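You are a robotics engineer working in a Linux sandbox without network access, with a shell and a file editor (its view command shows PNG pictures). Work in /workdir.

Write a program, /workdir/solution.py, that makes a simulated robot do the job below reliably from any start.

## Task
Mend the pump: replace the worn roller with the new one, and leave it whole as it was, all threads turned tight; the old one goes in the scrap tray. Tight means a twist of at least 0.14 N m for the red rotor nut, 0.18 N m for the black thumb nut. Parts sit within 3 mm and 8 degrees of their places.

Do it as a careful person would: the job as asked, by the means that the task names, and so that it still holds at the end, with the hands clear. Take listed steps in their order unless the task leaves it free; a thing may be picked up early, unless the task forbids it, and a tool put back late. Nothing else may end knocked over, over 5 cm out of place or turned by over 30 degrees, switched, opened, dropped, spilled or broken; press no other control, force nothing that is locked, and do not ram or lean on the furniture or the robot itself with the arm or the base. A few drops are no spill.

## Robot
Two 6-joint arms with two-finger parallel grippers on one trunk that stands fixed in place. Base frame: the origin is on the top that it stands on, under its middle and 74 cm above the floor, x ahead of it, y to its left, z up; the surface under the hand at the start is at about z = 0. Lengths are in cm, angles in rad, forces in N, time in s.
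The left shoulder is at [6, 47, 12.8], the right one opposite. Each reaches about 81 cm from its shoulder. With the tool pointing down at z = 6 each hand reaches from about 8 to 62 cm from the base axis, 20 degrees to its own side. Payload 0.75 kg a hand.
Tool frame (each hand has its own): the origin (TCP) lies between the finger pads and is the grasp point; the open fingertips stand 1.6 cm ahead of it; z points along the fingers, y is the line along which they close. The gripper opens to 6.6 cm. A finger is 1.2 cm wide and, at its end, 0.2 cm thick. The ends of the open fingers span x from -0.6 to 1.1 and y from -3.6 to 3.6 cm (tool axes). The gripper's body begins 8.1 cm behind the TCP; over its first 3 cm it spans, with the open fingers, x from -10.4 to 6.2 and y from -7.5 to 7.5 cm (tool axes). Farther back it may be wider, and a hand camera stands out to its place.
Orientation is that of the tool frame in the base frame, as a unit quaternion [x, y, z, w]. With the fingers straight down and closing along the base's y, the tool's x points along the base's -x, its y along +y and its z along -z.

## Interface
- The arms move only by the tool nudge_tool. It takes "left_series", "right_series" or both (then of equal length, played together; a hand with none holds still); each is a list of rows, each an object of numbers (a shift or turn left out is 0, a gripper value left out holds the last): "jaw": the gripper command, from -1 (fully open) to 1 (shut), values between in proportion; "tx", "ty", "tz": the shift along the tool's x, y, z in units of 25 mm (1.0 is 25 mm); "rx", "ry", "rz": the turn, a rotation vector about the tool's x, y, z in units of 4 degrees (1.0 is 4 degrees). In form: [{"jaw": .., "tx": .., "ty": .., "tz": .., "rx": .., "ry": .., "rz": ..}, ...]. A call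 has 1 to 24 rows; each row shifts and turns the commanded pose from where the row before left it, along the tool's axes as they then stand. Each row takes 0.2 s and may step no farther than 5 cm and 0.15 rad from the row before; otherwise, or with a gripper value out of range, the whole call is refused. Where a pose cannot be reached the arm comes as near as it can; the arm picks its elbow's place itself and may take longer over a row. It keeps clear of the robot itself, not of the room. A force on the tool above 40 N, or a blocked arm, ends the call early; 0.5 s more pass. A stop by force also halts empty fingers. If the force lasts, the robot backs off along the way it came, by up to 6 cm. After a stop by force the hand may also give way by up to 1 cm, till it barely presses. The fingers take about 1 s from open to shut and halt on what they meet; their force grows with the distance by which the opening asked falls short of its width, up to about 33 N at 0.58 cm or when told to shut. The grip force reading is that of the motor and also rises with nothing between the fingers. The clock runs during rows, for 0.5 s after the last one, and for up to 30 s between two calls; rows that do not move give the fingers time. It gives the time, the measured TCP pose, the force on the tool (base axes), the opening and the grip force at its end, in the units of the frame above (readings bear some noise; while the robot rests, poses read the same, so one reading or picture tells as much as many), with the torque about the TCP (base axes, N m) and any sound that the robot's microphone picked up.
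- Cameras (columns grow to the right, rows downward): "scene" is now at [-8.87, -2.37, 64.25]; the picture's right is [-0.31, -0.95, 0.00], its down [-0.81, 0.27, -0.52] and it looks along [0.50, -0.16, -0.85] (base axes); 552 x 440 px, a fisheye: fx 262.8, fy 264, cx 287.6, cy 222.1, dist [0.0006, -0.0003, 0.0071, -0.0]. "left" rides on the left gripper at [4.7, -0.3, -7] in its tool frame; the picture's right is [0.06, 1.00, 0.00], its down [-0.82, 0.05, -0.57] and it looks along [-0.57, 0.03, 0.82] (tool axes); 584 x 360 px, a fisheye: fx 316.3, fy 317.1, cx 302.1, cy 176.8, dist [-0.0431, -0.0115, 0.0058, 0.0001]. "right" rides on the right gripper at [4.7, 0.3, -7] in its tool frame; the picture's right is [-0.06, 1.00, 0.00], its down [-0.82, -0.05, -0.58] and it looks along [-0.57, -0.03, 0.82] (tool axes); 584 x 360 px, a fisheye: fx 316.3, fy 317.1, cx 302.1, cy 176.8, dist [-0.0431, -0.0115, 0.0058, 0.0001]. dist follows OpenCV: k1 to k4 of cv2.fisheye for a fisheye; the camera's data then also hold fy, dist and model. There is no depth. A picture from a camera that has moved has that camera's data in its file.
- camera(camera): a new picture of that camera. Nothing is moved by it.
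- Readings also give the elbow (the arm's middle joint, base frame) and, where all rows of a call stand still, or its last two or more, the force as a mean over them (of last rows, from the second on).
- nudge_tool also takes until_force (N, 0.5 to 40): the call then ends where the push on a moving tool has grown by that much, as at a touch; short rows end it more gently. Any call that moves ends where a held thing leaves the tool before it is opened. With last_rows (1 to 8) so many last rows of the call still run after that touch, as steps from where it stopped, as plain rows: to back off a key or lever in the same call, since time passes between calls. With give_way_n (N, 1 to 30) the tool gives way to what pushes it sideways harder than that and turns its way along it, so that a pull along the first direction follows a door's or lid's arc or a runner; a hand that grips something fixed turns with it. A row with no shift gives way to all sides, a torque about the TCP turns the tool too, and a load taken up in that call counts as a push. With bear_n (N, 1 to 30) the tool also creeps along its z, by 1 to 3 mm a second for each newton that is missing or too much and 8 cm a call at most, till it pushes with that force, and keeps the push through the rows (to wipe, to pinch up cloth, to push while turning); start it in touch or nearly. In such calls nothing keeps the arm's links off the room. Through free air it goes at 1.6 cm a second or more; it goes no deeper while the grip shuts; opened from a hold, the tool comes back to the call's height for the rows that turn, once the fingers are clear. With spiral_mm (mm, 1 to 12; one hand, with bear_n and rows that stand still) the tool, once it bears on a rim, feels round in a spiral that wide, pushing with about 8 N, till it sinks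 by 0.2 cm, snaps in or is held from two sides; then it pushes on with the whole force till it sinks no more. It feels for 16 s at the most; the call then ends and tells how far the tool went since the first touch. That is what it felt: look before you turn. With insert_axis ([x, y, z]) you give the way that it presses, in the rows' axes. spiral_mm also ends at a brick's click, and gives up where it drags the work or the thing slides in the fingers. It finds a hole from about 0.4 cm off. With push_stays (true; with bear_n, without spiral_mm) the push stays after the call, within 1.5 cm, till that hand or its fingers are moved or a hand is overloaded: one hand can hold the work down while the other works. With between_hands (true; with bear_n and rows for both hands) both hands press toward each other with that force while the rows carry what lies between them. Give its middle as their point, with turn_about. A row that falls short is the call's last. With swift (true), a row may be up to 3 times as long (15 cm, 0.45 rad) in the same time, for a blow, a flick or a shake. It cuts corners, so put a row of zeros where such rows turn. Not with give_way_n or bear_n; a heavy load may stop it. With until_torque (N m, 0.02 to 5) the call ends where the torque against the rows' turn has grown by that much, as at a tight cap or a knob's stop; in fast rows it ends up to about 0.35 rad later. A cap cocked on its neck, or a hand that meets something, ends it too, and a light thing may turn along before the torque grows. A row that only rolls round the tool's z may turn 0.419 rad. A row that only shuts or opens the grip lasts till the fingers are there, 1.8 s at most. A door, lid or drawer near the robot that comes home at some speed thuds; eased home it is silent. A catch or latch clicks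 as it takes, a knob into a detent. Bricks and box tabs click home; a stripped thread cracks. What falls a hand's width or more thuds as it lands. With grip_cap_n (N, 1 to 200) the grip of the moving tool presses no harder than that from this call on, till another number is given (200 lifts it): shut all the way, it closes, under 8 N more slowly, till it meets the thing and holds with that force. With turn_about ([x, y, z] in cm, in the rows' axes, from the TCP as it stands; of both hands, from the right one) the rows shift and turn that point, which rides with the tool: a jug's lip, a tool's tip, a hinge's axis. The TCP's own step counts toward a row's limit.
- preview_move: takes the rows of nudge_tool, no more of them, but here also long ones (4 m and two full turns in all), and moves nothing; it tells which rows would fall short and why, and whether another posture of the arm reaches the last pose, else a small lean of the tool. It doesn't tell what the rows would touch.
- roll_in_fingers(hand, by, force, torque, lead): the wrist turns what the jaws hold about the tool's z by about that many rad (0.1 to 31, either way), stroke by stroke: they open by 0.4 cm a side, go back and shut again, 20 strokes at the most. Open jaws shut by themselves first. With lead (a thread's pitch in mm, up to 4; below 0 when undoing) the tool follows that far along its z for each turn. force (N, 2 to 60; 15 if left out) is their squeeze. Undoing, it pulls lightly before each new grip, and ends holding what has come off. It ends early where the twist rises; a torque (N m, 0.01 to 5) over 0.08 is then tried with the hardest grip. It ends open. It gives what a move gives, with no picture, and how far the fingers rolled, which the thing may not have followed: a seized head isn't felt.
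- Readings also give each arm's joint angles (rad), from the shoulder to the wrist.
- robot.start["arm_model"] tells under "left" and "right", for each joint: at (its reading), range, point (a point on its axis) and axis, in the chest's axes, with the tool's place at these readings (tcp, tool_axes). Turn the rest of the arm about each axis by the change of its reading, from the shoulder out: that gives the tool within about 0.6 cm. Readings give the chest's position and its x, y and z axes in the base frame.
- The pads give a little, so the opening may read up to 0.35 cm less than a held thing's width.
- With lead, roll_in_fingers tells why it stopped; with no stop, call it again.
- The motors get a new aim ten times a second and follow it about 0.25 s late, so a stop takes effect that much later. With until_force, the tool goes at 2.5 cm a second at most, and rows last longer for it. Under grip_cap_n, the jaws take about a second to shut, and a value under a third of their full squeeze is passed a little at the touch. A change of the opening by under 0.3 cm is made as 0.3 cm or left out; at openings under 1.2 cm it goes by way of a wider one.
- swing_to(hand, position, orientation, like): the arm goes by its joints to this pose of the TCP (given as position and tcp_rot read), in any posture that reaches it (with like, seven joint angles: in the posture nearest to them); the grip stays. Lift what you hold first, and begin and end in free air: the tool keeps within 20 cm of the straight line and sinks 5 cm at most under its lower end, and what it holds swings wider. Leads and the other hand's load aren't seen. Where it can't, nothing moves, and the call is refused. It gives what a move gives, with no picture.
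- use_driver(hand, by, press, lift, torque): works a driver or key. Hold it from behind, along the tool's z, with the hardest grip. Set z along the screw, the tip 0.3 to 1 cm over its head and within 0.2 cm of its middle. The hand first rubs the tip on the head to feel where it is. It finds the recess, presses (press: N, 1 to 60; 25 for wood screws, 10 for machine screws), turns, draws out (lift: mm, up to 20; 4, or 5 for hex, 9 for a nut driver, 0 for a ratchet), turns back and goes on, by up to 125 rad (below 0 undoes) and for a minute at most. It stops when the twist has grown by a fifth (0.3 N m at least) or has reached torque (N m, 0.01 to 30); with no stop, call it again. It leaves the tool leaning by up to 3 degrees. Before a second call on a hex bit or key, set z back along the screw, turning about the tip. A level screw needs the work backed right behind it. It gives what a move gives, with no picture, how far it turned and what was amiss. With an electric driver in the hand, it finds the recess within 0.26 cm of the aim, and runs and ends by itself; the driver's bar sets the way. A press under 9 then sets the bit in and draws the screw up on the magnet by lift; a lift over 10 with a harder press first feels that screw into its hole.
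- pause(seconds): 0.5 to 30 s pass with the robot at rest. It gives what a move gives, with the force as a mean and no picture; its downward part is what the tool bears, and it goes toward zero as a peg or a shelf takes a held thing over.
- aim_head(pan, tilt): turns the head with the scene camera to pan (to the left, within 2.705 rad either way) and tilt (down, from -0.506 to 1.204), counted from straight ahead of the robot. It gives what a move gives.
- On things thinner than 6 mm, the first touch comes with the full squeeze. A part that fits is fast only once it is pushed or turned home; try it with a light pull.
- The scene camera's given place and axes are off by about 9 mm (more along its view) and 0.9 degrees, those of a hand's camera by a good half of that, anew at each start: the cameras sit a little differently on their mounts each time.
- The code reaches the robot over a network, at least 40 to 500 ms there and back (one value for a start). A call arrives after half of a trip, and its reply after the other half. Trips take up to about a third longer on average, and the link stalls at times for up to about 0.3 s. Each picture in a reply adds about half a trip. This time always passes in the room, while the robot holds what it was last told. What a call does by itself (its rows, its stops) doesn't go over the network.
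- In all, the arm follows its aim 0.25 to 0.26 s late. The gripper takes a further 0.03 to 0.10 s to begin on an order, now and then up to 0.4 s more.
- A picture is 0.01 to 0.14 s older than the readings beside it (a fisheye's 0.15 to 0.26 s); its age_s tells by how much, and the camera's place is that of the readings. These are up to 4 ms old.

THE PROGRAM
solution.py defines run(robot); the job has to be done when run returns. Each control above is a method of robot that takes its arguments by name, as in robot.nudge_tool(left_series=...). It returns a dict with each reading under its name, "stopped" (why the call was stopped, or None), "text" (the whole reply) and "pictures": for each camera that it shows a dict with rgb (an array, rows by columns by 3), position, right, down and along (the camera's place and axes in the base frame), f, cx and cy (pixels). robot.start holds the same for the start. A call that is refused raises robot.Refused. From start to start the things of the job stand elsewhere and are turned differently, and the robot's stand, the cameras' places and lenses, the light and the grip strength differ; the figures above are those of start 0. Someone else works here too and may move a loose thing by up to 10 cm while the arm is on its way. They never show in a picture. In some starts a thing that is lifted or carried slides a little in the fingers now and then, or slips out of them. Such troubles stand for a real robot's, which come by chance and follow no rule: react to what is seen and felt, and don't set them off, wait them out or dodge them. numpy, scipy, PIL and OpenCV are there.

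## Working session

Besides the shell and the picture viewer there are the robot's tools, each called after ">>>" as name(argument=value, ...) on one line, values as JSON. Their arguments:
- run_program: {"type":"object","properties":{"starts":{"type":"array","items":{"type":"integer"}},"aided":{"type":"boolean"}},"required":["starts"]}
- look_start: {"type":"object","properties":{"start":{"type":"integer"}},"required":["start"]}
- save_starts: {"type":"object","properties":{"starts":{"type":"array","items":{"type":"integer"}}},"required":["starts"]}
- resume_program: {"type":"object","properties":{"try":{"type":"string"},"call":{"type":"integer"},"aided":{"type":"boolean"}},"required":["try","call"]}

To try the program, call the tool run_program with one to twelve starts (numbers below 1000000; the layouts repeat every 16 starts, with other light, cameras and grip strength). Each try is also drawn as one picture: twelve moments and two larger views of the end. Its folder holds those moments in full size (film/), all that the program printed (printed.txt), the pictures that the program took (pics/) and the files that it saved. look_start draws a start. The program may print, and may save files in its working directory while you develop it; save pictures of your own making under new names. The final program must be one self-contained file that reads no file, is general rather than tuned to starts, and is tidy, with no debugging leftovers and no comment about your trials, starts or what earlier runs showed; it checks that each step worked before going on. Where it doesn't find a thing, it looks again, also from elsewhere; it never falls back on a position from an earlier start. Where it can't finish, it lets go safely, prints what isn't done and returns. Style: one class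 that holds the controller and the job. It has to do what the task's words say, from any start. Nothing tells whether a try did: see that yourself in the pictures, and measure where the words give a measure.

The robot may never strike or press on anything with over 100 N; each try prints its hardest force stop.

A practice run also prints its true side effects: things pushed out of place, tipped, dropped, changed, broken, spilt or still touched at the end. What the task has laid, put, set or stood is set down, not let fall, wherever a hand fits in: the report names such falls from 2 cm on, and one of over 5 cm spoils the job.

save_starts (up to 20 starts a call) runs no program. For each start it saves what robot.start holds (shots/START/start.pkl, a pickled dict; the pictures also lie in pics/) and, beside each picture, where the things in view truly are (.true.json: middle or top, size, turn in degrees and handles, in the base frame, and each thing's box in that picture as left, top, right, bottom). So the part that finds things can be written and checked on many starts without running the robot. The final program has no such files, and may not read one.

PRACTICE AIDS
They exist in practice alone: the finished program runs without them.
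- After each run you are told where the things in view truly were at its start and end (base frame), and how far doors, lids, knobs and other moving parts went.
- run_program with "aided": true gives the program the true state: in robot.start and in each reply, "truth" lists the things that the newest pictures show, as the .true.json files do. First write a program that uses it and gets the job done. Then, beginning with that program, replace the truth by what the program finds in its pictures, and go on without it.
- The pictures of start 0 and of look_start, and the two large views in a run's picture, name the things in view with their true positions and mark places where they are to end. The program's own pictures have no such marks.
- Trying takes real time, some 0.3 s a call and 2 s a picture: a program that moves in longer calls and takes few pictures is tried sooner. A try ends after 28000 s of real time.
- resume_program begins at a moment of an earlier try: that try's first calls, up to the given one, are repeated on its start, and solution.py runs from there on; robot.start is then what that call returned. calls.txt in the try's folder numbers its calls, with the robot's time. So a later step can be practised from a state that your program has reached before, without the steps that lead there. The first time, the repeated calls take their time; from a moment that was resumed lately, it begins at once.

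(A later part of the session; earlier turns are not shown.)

```bash
cd /workdir; ls; ls src dev runs | head -150; wc -l src/*.py; cat dev/mk.sh; cat dev/e1.py; cat dev/hooks.py
```

```text
dev
pics
runs
shots
solution.py
src
src_021
start0
view
dev:
L.sh
base.py
cam.py
e1.py
e10.py
e11.py
e12.py
e13.py
e14.py
e15.py
e2.py
e3.py
e4.py
e5.py
e6.py
e7.py
e8.py
e9.py
ed.py
hooks.py
kin.py
m.py
mk.sh
mont.py
ov.py
poses.pkl
shares.py
st2.py
stats.py
t1.py
t10.py
t11.py
t12.py
t13.py
t14.py
t15.py
t16.py
t17.py
t18.py
t19.py
t2.py
t20.py
t21.py
t3.py
t4.py
t5.py
t6.py
t7.py
t8.py
t9.py
tr.py
trk.py

runs:
002_start0
003_start0
004_start14
004_start7
005_start7
006_start14
007_start1
008_start1
009_start1
010_start1
011_start1
011_start8
012_start8
013_start14
013_start7
014_start1
014_start8
015_start1
016_start1
017_start8
018_start0
018_start10
018_start11
018_start13
018_start14
018_start15
018_start2
018_start3
018_start4
018_start5
018_start6
018_start9
019_start0
019_start14
020_start17
020_start19
020_start22
020_start23
020_start24
020_start25
020_start26
020_start27
020_start28
020_start29
020_start30
020_start31
021_start32
021_start33
021_start34
021_start36
021_start37
021_start38
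021_start39
021_start40
021_start41
021_start43
021_start45
021_start47
022_start0
022_start1
022_start10
022_start3
022_start4
022_start6
022_start8
022_start9

src:
a_geom.py
b_vision.py
c_parts.py
d_ctrl.py
e_job.py
  147 src/a_geom.py
  383 src/b_vision.py
  117 src/c_parts.py
  418 src/d_ctrl.py
  668 src/e_job.py
 1733 total
cd /workdir; cat src/[a-z]_*.py dev/hooks.py dev/$1.py > solution.py
if [ -n "$2" ]; then echo "STATE='$(cat $2)'" >> solution.py; fi
python3 -c "import ast;ast.parse(open('/workdir/solution.py').read())"
def run(robot): dev_run(robot,lambda m:m.mend())

# ---- DEV hooks
import pickle, traceback, time
np.set_printoptions(precision=2, suppress=True, linewidth=200)
_SKIP=('time','left_','right_','chest','head pan','left joints allow','right joints allow')
def _note(self,*a,view=None,fit=None):
    if view is not None and fit is not None and hasattr(fit,'debug') and hasattr(view,'index'):
        self.log[view.index].setdefault('fits',[]).append(fit.debug)
        self.log[view.index]['camera_after']=None
    if view is not None and hasattr(view,'index'): a=a+(f'#{view.index}',)
    print(f'[{self.ncall}]',*a,file=self.out,flush=True)
def _seal(e):
    if 'view' in e:
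        v=e.pop('view'); e['camera']=getattr(v,'camera',None); e['tool']=getattr(v,'tool',None); e['hand']=getattr(v,'hand','scene'); e['hidden']=np.packbits(v.hidden>0); e['rgb']=e['pic']['rgb']
def _keep(self,view):
    for e in self.log[-3:-1]: _seal(e)
    view.index=len(self.log)
    self.log.append(dict(pic=self._pic,view=view,tag=self.tag,states={n:(p.state,p.place) for n,p in self.parts.items()},errors=self.errors.copy(),reading={k:v for k,v in self.reading.items() if k not in('pictures','truth','text','arm_model')},truth=self._truth,holds={h:(a.holds,a.grasp) for h,a in self.arms.items()}))
class Spy:
    def __init__(s,robot): s._r=robot; s.m=None; s.start=robot.start; s.Refused=robot.Refused
    def __getattr__(s,k):
        f=getattr(s._r,k)
        def g(**kw):
            r=f(**kw); m=s.m; m.ncall+=1
            if k=='camera': m._pic=r['pictures'][kw['camera']]; m._truth=r.get('truth'); return r
            ex=' | '.join(l for l in r['text'].split('\n') if not l.startswith(_SKIP))
            h=kw.get('hand') or ('left' if 'left_series' in kw else 'right')
            opts={a:b for a,b in kw.items() if not a.endswith('_series') and a!='hand'}
            if k!='swing_to' and h+'_position' in r and (opts or ex.split('stops so far')[0] or r['stopped'] or m.loud):
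                m.reading=r
                m.note('  >',k,h,opts,'t',r['time'],'at',m.tool(h)[:3,3],'F',r[h+'_ft_force'],'Tz',r[h+'_torque'][2],'w',r[h+'_gripper_width'],r[h+'_grasp_force'],'roll',r[h+'_joint angles'][6],'lead',np.round(1000*(m.aim(h)-m.angles(h))).astype(int) if m.arms[h].command is not None else None,(r['stopped'] or ex.split('stops so far')[0])[:230])
            return r
        return g
PumpMender.note=_note; PumpMender.keep=_keep
def dev_run(robot,job):
    spy=Spy(robot); m=PumpMender(spy); spy.m=m; m.out=open('out.txt','w'); m.log=[]; m.ncall=getattr(m,'ncall',0); m.tag=''; m.loud=False; m.aided='truth' in robot.start
    try: job(m)
    except Exception: traceback.print_exc(file=m.out); print(traceback.format_exc()[-600:])
    finally:
        checkpoint(m,'end')
        for e in m.log: _seal(e)
        pickle.dump(m.log,open('log.pkl','wb')); m.note('errors',m.errors[:3],np.degrees(m.errors[3:11]),m.errors[11:14],np.degrees(m.errors[17:25]),m.errors[25:28],'leads',[np.round(1000*a.leads).astype(int).tolist() for a in m.arms.values()]); m.out.close()
def truth(m,*names):
    T=m.robot.camera(camera='scene').get('truth') or []
    for t in T:
        if 'centre' in t and any(n in t['name'] for n in names): m.note('   TRUE',t['name'],np.array(t['centre'])-np.r_[np.round((m.errors[:2]-[29.7,3])/5)*5+[29.7,3],0],'yaw',t['yaw'],'tilt',t['tilt'],t['size'],t['foot_top_z'])
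import base64, zlib
def checkpoint(m,name):
    st={k:v for k,v in vars(m).items() if k not in('robot','reading','out','log','_pic','_truth')}
    open(f'state_{name}.txt','w').write(base64.b64encode(zlib.compress(pickle.dumps(st))).decode()); m.note('CHECKPOINT',name,'after call',m.ncall)
_init=PumpMender.__init__
def _init2(self,robot):
    if 'STATE' in globals():
        self.robot=robot; self.reading=robot.start; vars(self).update(pickle.loads(zlib.decompress(base64.b64decode(STATE))))
        for n,p in make_parts().items():
            o=self.parts[n]; p.state,p.place,p.seat=o.state,o.place,o.seat; self.parts[n]=p
        self.left=globals().get('LEFT',getattr(self,'left',99))
    else: _init(self,robot)
PumpMender.__init__=_init2

def _done(self,left):
    self.left=left; checkpoint(self,f'{left:02d}')
PumpMender.step_done=_done
_steps=PumpMender.steps
PumpMender.steps=lambda self:_steps(self)[-getattr(self,'left',99):] if getattr(self,'left',99) else []
```

```bash
cd /workdir; cat src/a_geom.py src/b_vision.py
```

```text
"""Mends the dosing pump: takes it apart, swaps the worn roller for the new one, builds it up again.

Lengths are in cm. Unless said otherwise a pose is a 4 x 4 matrix in the pump's frame, whose origin
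lies on the bench under the rotor, with y along the guard and z up. The arms' readings are some
degrees off, so the hand cameras keep measuring the pump, and a filter learns each arm's errors.
"""
from types import SimpleNamespace

import cv2
import numpy as np
from scipy.ndimage import binary_fill_holes
from scipy.spatial.transform import Rotation

HANDS = ("left", "right")
UP = np.array([0.0, 0.0, 1.0])


# ---------------------------------------------------------------- poses and kinematics

def rot(vector):
    return cv2.Rodrigues(np.array(vector, float))[0]


def rotvec(matrix):
    return Rotation.from_matrix(matrix).as_rotvec()


def pose(place=(0, 0, 0), turn=(0, 0, 0)):
    """A pose from a place and a rotation vector or matrix."""
    result = np.eye(4)
    result[:3, :3] = turn if np.ndim(turn) == 2 else rot(turn)
    result[:3, 3] = place
    return result


def twist(step):
    return pose(step[:3], step[3:])


def untwist(frame):
    return np.r_[frame[:3, 3], rotvec(frame[:3, :3])]


def inv(frame):
    return pose(-frame[:3, :3].T @ frame[:3, 3], frame[:3, :3].T)


def apply(frame, points):
    return np.asarray(points, float) @ frame[:3, :3].T + frame[:3, 3]


def lowest(frame, points):
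    return apply(frame, points)[:, 2].min()


def shifted(frame, offset):
    return pose(offset) @ frame


def raised(frame, height):
    return shifted(frame, UP * height)


def gap(start, goal):
    """The shift and the turn that lead from one pose to another, in the outer axes."""
    return np.r_[goal[:3, 3] - start[:3, 3], rotvec(goal[:3, :3] @ start[:3, :3].T)]


def moved(frame, step):
    return pose(frame[:3, 3] + step[:3], rot(step[3:]) @ frame[:3, :3])


def rolled(tool, angle):
    return tool @ pose(turn=UP * angle)


def pointing_down(place, yaw=0.0, lean=0.0):
    """A tool pose. At yaw 0 the camera faces ahead; lean tips the fingers away from the camera."""
    return pose(place, rot(UP * yaw) @ rot([0, -lean, 0]) @ np.diag([-1.0, 1.0, -1.0]))


def yaw_of(tool):
    return np.arctan2(-tool[0, 1], tool[1, 1])


def heading(frame):
    return np.arctan2(frame[1, 0] - frame[0, 1], frame[0, 0] + frame[1, 1])


def tilt(frame):
    return np.arccos(np.clip(frame[2, 2], -1, 1))


def apart(first, second):
    return np.linalg.norm(first[:2, 3] - second[:2, 3])


def scatter(*sizes):
    """The covariance of a twist with these standard deviations."""
    return np.diag(sizes) ** 2


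def wrapped(angle, period=2 * np.pi):
    return (angle + period / 2) % period - period / 2


def unit(vectors):
    return vectors / (np.linalg.norm(vectors, axis=-1, keepdims=True) + 1e-12)


JOINTS = [0, 1, 3, 4, 5, 6]


def make_chain(model, chest):
    tool = Rotation.from_matrix(np.array(model["tool_axes"]).T).as_matrix()
    return SimpleNamespace(
        zero=np.array(model["at"])[JOINTS], limits=np.array(model["range"])[JOINTS],
        points=np.array(model["point"])[JOINTS] + chest, axes=unit(np.array(model["axis"])[JOINTS]),
        tool=pose(np.array(model["tcp"]) + chest, tool), sense=np.sign(tool[:, 2] @ model["axis"][6]))


def forward(chain, angles):
    """The tool's pose in the base frame and its Jacobian."""
    turn, shift, axes, points = np.eye(3), np.zeros(3), [], []
    for axis, point, angle in zip(chain.axes, chain.points, angles - chain.zero):
        axes.append(turn @ axis)
        points.append(turn @ point + shift)
        turn = turn @ rot(axis * angle)
        shift = points[-1] - turn @ point
    tool = pose(shift, turn) @ chain.tool
    return tool, np.vstack([np.cross(axes, tool[:3, 3] - np.array(points)).T, np.transpose(axes)])


def inverse(chain, goal, angles, least_bend=0.24):
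    """Joint angles near the given ones for a pose, elbow up, and by how much they miss it."""
    weights = np.array([1, 1, 1, 20, 20, 20])
    low = np.r_[np.maximum(chain.limits[:5, 0], [-9, -9, least_bend, -9, -9]), -9]
    high = np.r_[chain.limits[:5, 1], 9]
    for _ in range(40):
        tool, jacobian = forward(chain, angles)
        error, jacobian = weights * gap(tool, goal), weights[:, None] * jacobian
        if np.linalg.norm(error) < 1e-3:
            break
        step = jacobian.T @ np.linalg.solve(jacobian @ jacobian.T + 0.05 * np.eye(6), error)
        angles = np.clip(angles + step * min(1, 0.4 / np.abs(step).max()), low, high)
    return angles, np.linalg.norm(error)


# ---------------------------------------------------------------- pictures

def make_view(picture):
    axes = np.array([picture["right"], picture["down"], picture["along"]]).T
    rgb = np.asarray(picture["rgb"], np.float32)
    return SimpleNamespace(
        rgb=cv2.GaussianBlur(rgb, (0, 0), 0.7), hidden=np.zeros(rgb.shape[:2], np.uint8),
        given=pose(picture["position"], Rotation.from_matrix(axes).as_matrix()),
        focal=np.array([picture["f"], picture["fy"]]), centre=np.array([picture["cx"], picture["cy"]]),
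        lens=np.r_[np.array(picture["dist"])[::-1], 1.0])


def project(view, points):
    """Pixels of points in the camera's frame."""
    side = np.maximum(np.hypot(points[..., 0], points[..., 1]), 1e-9)
    angle = np.arctan2(side, points[..., 2])
    bent = angle * np.polyval(view.lens, np.minimum(angle, 1.5) ** 2)
    return points[..., :2] * (bent / side)[..., None] * view.focal + view.centre


def rays(view, pixels):
    """Directions of pixels in the camera's frame."""
    flat = (np.asarray(pixels, float) - view.centre) / view.focal
    bent = np.maximum(np.linalg.norm(flat, axis=-1), 1e-9)
    angle = bent
    for _ in range(8):
        angle = bent / np.polyval(view.lens, angle ** 2)
    return np.concatenate([flat * (np.sin(angle) / bent)[..., None], np.cos(angle)[..., None]], -1)


def pixels_of(view, points):
    return project(view, apply(inv(view.camera), points))


def at_height(view, pixels, height):
    way = rays(view, pixels) @ view.camera[:3, :3].T
    return view.camera[:3, 3] + way * ((height - view.camera[2, 3]) / np.minimum(way[..., 2:], -1e-3))


def sample(image, pixels):
    grid = np.asarray(pixels, np.float32).reshape(len(pixels), -1, 2)
    values = cv2.remap(image, grid[..., 0], grid[..., 1], cv2.INTER_LINEAR, borderMode=cv2.BORDER_REPLICATE)
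    return values.reshape(pixels.shape[:-1] + image.shape[2:])


def in_sight(view, pixels):
    height, width = view.hidden.shape
    inside = (pixels > 4).all(-1) & (pixels < [width - 5, height - 5]).all(-1)
    return inside & (sample(view.hidden, pixels) == 0)


def hide(view, points):
    """Marks the hull of some points (camera frame) as covered."""
    pixels = np.clip(project(view, points), -2000, 2000)
    hull = cv2.convexHull(np.round(pixels).astype(np.int32))
    cv2.fillPoly(view.hidden, [hull], 255)
    cv2.polylines(view.hidden, [hull], True, 255, 7)


def without(view, solids, place=np.eye(4)):
    """The same picture with these solids marked as covered."""
    view = SimpleNamespace(**{**vars(view), "hidden": view.hidden.copy()})
    for solid in solids:
        hide(view, apply(inv(view.camera) @ place, corners([solid])))
    return view


# What tells a part from its surroundings: weights of the shares of red, green and blue, and of brightness.
CUES = {"amber": (3, 0, -3, 0), "steel": (8, 0, -8, 0), "blue": (-2, -2, 4, 0), "red": (3, -3, 0, 0),
        "not red": (-3, 3, 0, 0), "light": (0, 0, 0, 1), "dark": (0, 0, 0, -1)}


def contrast(colour, inner, outer):
    """How well two colours suit the inside and the outside of an edge."""
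    if colour == "any":
        return np.linalg.norm(np.log((inner + 10) / (outer + 10)), axis=-1)
    totals = inner.sum(-1, keepdims=True) + 30, outer.sum(-1, keepdims=True) + 30
    return np.concatenate([inner / totals[0] - outer / totals[1], np.log(totals[0] / totals[1])], -1) @ CUES[colour]


# ---------------------------------------------------------------- shapes and their outlines

def slab(half, corner, bottom, top, colour=None, at=(0, 0), **details):
    """An upright prism with round corners; one without a colour only hides what lies behind it.

    weight is how far its outline is trusted, bevel the radius of its top edge, and an arc (half an
    angle) makes a cylinder a piece of a wall 1 cm thick.
    """
    return SimpleNamespace(**{"weight": 1.0, "bevel": 0.0, "arc": None, **details}, half=np.array(half, float),
                           corner=corner, bottom=bottom, top=top, colour=colour, at=np.array(at, float))


def cylinder(radius, bottom, top, colour=None, at=(0, 0), **details):
    return slab((radius, radius), radius, bottom, top, colour, at, **details)


def set_at(solids, place, trust=1.0):
    return [SimpleNamespace(**{**vars(solid), "at": solid.at + place[:2], "bottom": solid.bottom + place[2],
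                               "top": solid.top + place[2], "weight": solid.weight * trust}) for solid in solids]


def rim(solid):
    """Points round a solid's plan, and their outward normals."""
    core = solid.half - solid.corner
    count = 8 if core.any() else int(np.clip(8 * solid.corner + 2, 3, 12)) * 4
    angles = ((np.arange(count) + 0.5) * 2 / count - 1) * (solid.arc or np.pi)
    normals = [np.c_[np.cos(angles), np.sin(angles)]]
    points = [normals[0] * solid.corner + np.sign(normals[0]) * core]
    for axis in np.flatnonzero(core):
        along = np.linspace(-1, 1, int(4.5 * core[axis]) + 2)[:, None] * core * np.eye(2)[axis]
        for normal in (np.eye(2)[1 - axis], -np.eye(2)[1 - axis]):
            points.append(along + normal * solid.half)
            normals.append(np.tile(normal, (len(along), 1)))
    return np.vstack(points) + solid.at, np.vstack(normals)


def corners(solids):
    plans = [(rim(solid)[0], z) for solid in solids for z in (solid.bottom, solid.top)]
    return np.vstack([np.c_[plan, np.full(len(plan), z)] for plan, z in plans])


def plan_distance(solid, points):
    offsets = points[..., :2] - solid.at
    beyond = np.linalg.norm(np.maximum(np.abs(offsets) - (solid.half - solid.corner), 0), axis=-1) - solid.corner
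    if solid.arc is None:
        return beyond
    bearing = np.abs(np.arctan2(offsets[..., 1], offsets[..., 0]))
    return np.maximum(np.abs(beyond + 0.5) - 0.5, (bearing - solid.arc) * solid.corner)


def distance(solid, points):
    return np.maximum(plan_distance(solid, points), np.maximum(points[:, 2] - solid.top, solid.bottom - points[:, 2]))


def covers(solid, eye, points):
    """Whether a solid stands between the eye and each point."""
    if solid.top - solid.bottom < 0.1:
        return np.zeros(len(points), bool)
    way = points - eye
    drop = np.where(np.abs(way[:, 2:]) < 1e-6, 1e-6, way[:, 2:])
    ends = np.clip(np.sort((np.array([solid.bottom + 0.03, solid.top - 0.03]) - eye[2]) / drop, axis=1), 0, 1)
    parts = ends[:, :1] + (ends[:, 1:] - ends[:, :1]) * np.linspace(0, 1, 14)
    near = plan_distance(solid, eye + parts[..., None] * way[:, None]).min(1) < 0.08
    return near & (ends[:, 1] > ends[:, 0])


def silhouette(solid, eye):
    """Points on a solid's outline, with their tangents and outward directions."""
    plan, normals = rim(solid)
    facing = ((eye[:2] - plan) * normals).sum(1) > 0
    upper, lower = facing != (eye[2] > solid.top), (facing != (eye[2] < solid.bottom)) & (not solid.bevel)
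    if solid.top == solid.bottom:
        upper, lower = np.ones(len(plan), bool), np.zeros(len(plan), bool)
    rows = np.r_[np.flatnonzero(upper), np.flatnonzero(lower)]
    side = np.repeat([1.0, -1.0], [upper.sum(), lower.sum()])
    points = np.c_[plan[rows], np.where(side > 0, solid.top, solid.bottom)]
    tangents = np.c_[-normals[rows, 1], normals[rows, 0], 0 * side]
    diagonal = np.c_[normals[rows], side * (solid.top > solid.bottom)]
    outward = unit(np.cross(tangents, points - eye))
    outward *= np.sign((outward * diagonal).sum(1))[:, None]
    points += solid.bevel * (outward - diagonal)
    away = np.linalg.norm(eye[:2] - solid.at)
    if np.all(solid.half == solid.corner) and not solid.arc and solid.top - solid.bottom > 1 and away > solid.corner + 0.5:
        heights = np.arange(solid.bottom + 0.25, solid.top - 0.2, max(0.2, (solid.top - solid.bottom) / 14))
        for angle in np.arctan2(*(eye[:2] - solid.at)[::-1]) + np.array([-1, 1]) * np.arccos(solid.corner / away):
            normal = np.array([np.cos(angle), np.sin(angle), 0])
            points = np.vstack([points, np.r_[solid.at, 0] + solid.corner * normal + heights[:, None] * UP])
            tangents = np.vstack([tangents, np.tile(UP, (len(heights), 1))])
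            outward = np.vstack([outward, np.tile(normal, (len(heights), 1))])
    return points, tangents, outward


def outline(solids, eye):
    """The visible outline of solids: points, tangents, outward directions, colours and weights."""
    found = []
    for solid in solids:
        if solid.colour:
            points, tangents, outward = silhouette(solid, eye)
            each = np.ones(len(points))
            found.append((points, tangents, outward, np.full(len(points), solid.colour), solid.weight * each,
                          len(found) * each))
    *columns, owners = [np.concatenate(column) for column in zip(*found)]
    seen = np.ones(len(owners), bool)
    for index, solid in enumerate(sorted(solids, key=lambda solid: not solid.colour)):
        seen &= (owners == index) | ~covers(solid, eye, columns[0])
    return [column[seen] for column in columns]


FINGER_TIP = np.array([[0.83, 0.0, 1.608], [-0.144, -0.011, 1.591]])
FINGER_INNER_EDGE = np.array([FINGER_TIP[1], [-2.193, 0.565, -4.0]])
FINGER_OUTER_EDGE = np.array([[0.83, 0.205, 1.608], [1.653, 1.98, -2.5]])


def on_finger(points, side, opening):
    return (np.asarray(points) + [0, opening / 2, 0]) * [1, side, 1]


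def finger_outline(opening):
    found = []
    for side in (-1, 1):
        for ends, parts, outward in ((FINGER_TIP, np.linspace(0.2, 0.8, 6), [0, -1, 1]),
                                     (FINGER_INNER_EDGE, np.linspace(0.05, 1, 24), [-1, -1, 0]),
                                     (FINGER_OUTER_EDGE, np.linspace(0.08, 0.85, 20), [1, 1, 1])):
            start, end = on_finger(ends, side, opening)
            each = np.ones((len(parts), 1))
            found.append((start + parts[:, None] * (end - start), each * (end - start),
                          each * outward * [1, side, 1], np.full(len(parts), "dark"), each[:, 0]))
    return [np.concatenate(column) for column in zip(*found)]


# ---------------------------------------------------------------- fitting outlines to pictures

def lay_out(view, edges, placed):
    """Pixels and outward normals of an outline whose frame is placed so in the camera's."""
    points, tangents, outward = edges[:3]
    pixels, along, out = (project(view, apply(placed, points + 0.01 * step)) for step in (0, tangents, outward))
    normals = unit((along - pixels)[:, ::-1] * [1, -1])
    return pixels, normals * np.sign((normals * (out - pixels)).sum(1))[:, None]


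def seek_edges(view, pixels, normals, colours, reach):
    """How far along each normal the part's colour ends, and whether it does within reach."""
    steps = np.arange(-reach - 3, reach + 3.1, 0.5)
    line = pixels[:, None] + steps[:, None] * normals[:, None]
    across = (normals[:, ::-1] * [1, -1])[:, None]
    rgb = sum(sample(view.rgb, line + side * across) for side in (-1.2, 0, 1.2)) / 3
    slope = np.linalg.norm(rgb[:, 6:-4] - rgb[:, 4:-6], axis=-1)
    fall, steps = np.zeros((len(pixels), len(steps) - 12)), steps[6:-6]
    for colour in set(colours):
        fall[colours == colour] = contrast(colour, rgb[colours == colour, 1:-11], rgb[colours == colour, 11:-1])
    before, here, after = slope[:, :-2], slope[:, 1:-1], slope[:, 2:]
    score = ((here >= before) & (here > after) & (fall > 0.15)) * np.minimum(fall, 0.8) * np.sqrt(here)
    score = score * np.exp(-(steps / reach) ** 2)
    offsets = steps + 0.25 * (before - after) / np.minimum(before - 2 * here + after, -1e-6)
    return offsets[np.arange(len(pixels)), score.argmax(1)], score.max(1) > 0


def agreement(view, edges, pixels, normals):
    """How well each of several layouts (second axis) of an outline lies on its colours."""
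    score = 0
    for colour in set(edges[3]):
        mine = edges[3] == colour
        inner, outer = (sample(view.rgb, pixels[mine] + side * normals[mine]) for side in (-2, 2))
        fall = np.clip(contrast(colour, inner, outer), 0, 0.5) * (sample(view.hidden, pixels[mine]) == 0)
        score = score + edges[4][mine] @ fall
    return score


def slide(view, edges, placed, span):
    """The rays to an outline's middle, as expected and where it lies best within span pixels."""
    pixels, normals = lay_out(view, edges, placed)
    shifts = np.mgrid[-span:span + 1:2, -span:span + 1:2].reshape(2, -1).T
    score = agreement(view, edges, pixels[:, None] + shifts, normals[:, None])
    middle = np.median(pixels, 0)
    return rays(view, middle), rays(view, middle + shifts[np.argmax(score)])


def fit(view, edges_from, expected, spread, start=None, reaches=(8, 5, 3, 2)):
    """Fits a frame's pose in the camera's to the picture.

    edges_from gives the frame's outline from an eye; expected and spread (a covariance of a twist in
    that frame) are what is known beforehand. The result's share is the part of the outline that fits.
    """
    placed = expected if start is None else start
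    known = np.linalg.inv(spread)
    result = SimpleNamespace(placed=expected, spread=spread, count=0, share=0.0)
    for reach in reaches:
        edges = edges_from(inv(placed)[:3, 3])
        pixels, normals = lay_out(view, edges, placed)
        seen = np.flatnonzero(in_sight(view, pixels))
        if len(seen) < 8:
            return result
        offsets, found = seek_edges(view, pixels[seen], normals[seen], edges[3][seen], reach)
        used = seen[found]
        points, normals = edges[0][used], normals[used]
        targets = pixels[used] + offsets[found, None] * normals
        for _ in range(4):
            now = project(view, apply(placed, points))
            misses = ((targets - now) * normals).sum(1)
            slopes = np.stack([((project(view, apply(placed, points + step)) - now) * normals).sum(1) * 1e4
                               for step in np.eye(3) * 1e-4], 1)
            jacobian = np.c_[slopes, np.cross(points, slopes)]
            weights = edges[4][used] / (1 + edges[4][used] * (misses / max(0.7, reach / 3)) ** 2) ** 2
            information = known + jacobian.T @ (weights[:, None] * jacobian)
            pull = jacobian.T @ (weights * misses) + known @ untwist(inv(placed) @ expected)
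            placed = placed @ twist(np.linalg.solve(information, pull))
    good = edges[4][used] * misses ** 2 < 1.2
    result = SimpleNamespace(placed=placed, spread=np.linalg.inv(information), count=int(good.sum()),
                             share=good.sum() / len(seen))
    result.debug = (pixels[seen], pixels[used][good])  # DEV
    return result


def match(view, solids, expected, spread, span=0, starts=()):
    """Fits a part's pose in the pump's frame, from the expected one and from other likely starts."""
    to_camera, fits, axes = inv(view.camera), [], np.kron(np.eye(2), expected[:3, :3])
    spread = axes.T @ spread @ axes
    for start in [expected, *starts]:
        start = to_camera @ start
        if span:
            before, after = slide(view, outline(solids, inv(start)[:3, 3]), start, span)
            start = shifted(start, np.linalg.norm(start[:3, 3]) * (after - before))
        fits.append(fit(view, lambda eye: outline(solids, eye), to_camera @ expected, spread, start, (6, 4, 3, 2)))
    best = max(fits, key=lambda found: found.count)
    best.place = view.camera @ best.placed
    return best


# ---------------------------------------------------------------- the bench seen from above

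CELL = 0.25
GRID = np.stack(np.meshgrid(np.arange(-34, 26, CELL), np.arange(-42, 42, CELL), indexing="ij"), -1)
BENCH_RGB = np.array([95.0, 120.0, 143.0])


def grown(mask, cells):
    return cv2.dilate(mask.astype(np.uint8), np.ones((3, 3), np.uint8), iterations=cells) > 0


def hulls(mask):
    result = np.zeros(mask.shape, np.uint8)
    for contour in cv2.findContours(mask.astype(np.uint8), cv2.RETR_EXTERNAL, cv2.CHAIN_APPROX_SIMPLE)[0]:
        cv2.fillConvexPoly(result, cv2.convexHull(contour), 1)
    return result > 0


def bench_map(view, height):
    """Masks over GRID, at this height, of what is in sight and of the colours there."""
    points = apply(inv(view.camera), np.dstack([GRID, np.full(GRID.shape[:2], height)]))
    pixels = project(view, points)
    seen = in_sight(view, pixels) & (points[..., 2] > 0.4 * np.linalg.norm(points, axis=-1))
    rgb = sample(view.rgb, pixels)
    lit = rgb[seen & (GRID[..., 0] < 14) & (rgb.sum(-1) > 150) & (rgb[..., 2] > 1.12 * rgb[..., 0])]
    if len(lit) > 200:
        rgb = rgb * BENCH_RGB / np.median(lit, 0)
    total = rgb.sum(-1) + 30
    cold, warm, light = (rgb[..., 2] - rgb[..., 0]) / total, (rgb[..., 0] - rgb[..., 1]) / total, total / 388
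    masks = {"bench": (cold > 0.07) & (cold < 0.22) & (light > 0.35), "black": (light < 0.5) & (np.abs(cold) < 0.07),
             "red": warm > 0.24, "blue": cold > 0.27, "white": (np.abs(cold) < 0.06) & (light > 0.7),
             "amber": (cold < -0.1) & (cold > -0.34) & (warm < 0.2), "yellow": (cold < -0.34) & (warm < 0.22),
             "brown": (cold < -0.1) & (cold > -0.38) & (warm > 0.09) & (warm < 0.24), "seen": seen}
    nuts = ~grown(~grown(masks["black"] | masks["red"], 4), 4)
    masks["white"] &= ~grown(nuts, 1)
    masks["brown"] &= ~grown(masks["red"], 3)
    masks["yellow"] = ~grown(~hulls(grown(masks["yellow"] & seen, 2)), 2)
    return {name: mask & seen for name, mask in masks.items()}


def patches(masks, colour, area, anywhere=False):
    """The poses of patches of a colour that have about this area, with y along their length.

    Unless they may be anywhere, white and black ones need bare bench around them.
    """
    mask = grown(~grown(~binary_fill_holes(grown(masks[colour], 2)), 3), 1)
    count, labels = cv2.connectedComponents(mask.astype(np.uint8))
    found = []
    for label in range(1, count):
        patch = labels == label
        if not 0.3 < patch.sum() * CELL ** 2 / area < 3.2:
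            continue
        spreads, axes = np.linalg.eigh(np.cov(GRID[patch].T))
        around = grown(patch, 6) & ~grown(patch, 3)
        alone = masks["bench"][around].sum() >= 0.3 * masks["seen"][around].sum()
        if spreads[1] < 0.4 * area + 0.5 and (alone or anywhere or colour not in ("white", "black")):
            found.append(pose([*GRID[patch].mean(0), 0], UP * np.arctan2(-axes[0, 1], axes[1, 1])))
    return found


def leaflet_foot(masks):
    """The pose of the leaflet's foot behind the pump, with x toward its back."""
    pale = masks["seen"] & ~masks["bench"] & ~masks["yellow"]
    behind = np.ones(GRID.shape[:2], bool)
    for cells in range(3, 24):
        behind &= np.roll(pale, -cells, 0)
    points = GRID[masks["bench"] & behind & np.roll(masks["white"], -4, 0) & (GRID[..., 0] > 5) & (GRID[..., 0] < 20)]
    if len(points) < 20:
        return None
    lines = [(slope, x) for slope in np.linspace(-0.3, 0.3, 31) for x in np.arange(5, 20, 0.25)]
    near = [np.abs(points[:, 0] - x - slope * points[:, 1]) < 0.5 for slope, x in lines]
    points = points[max(near, key=np.sum)]
    slope, x = np.polyfit(points[:, 1], points[:, 0], 1)
    return pose([x, 0, 0], -UP * np.arctan(slope))
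```

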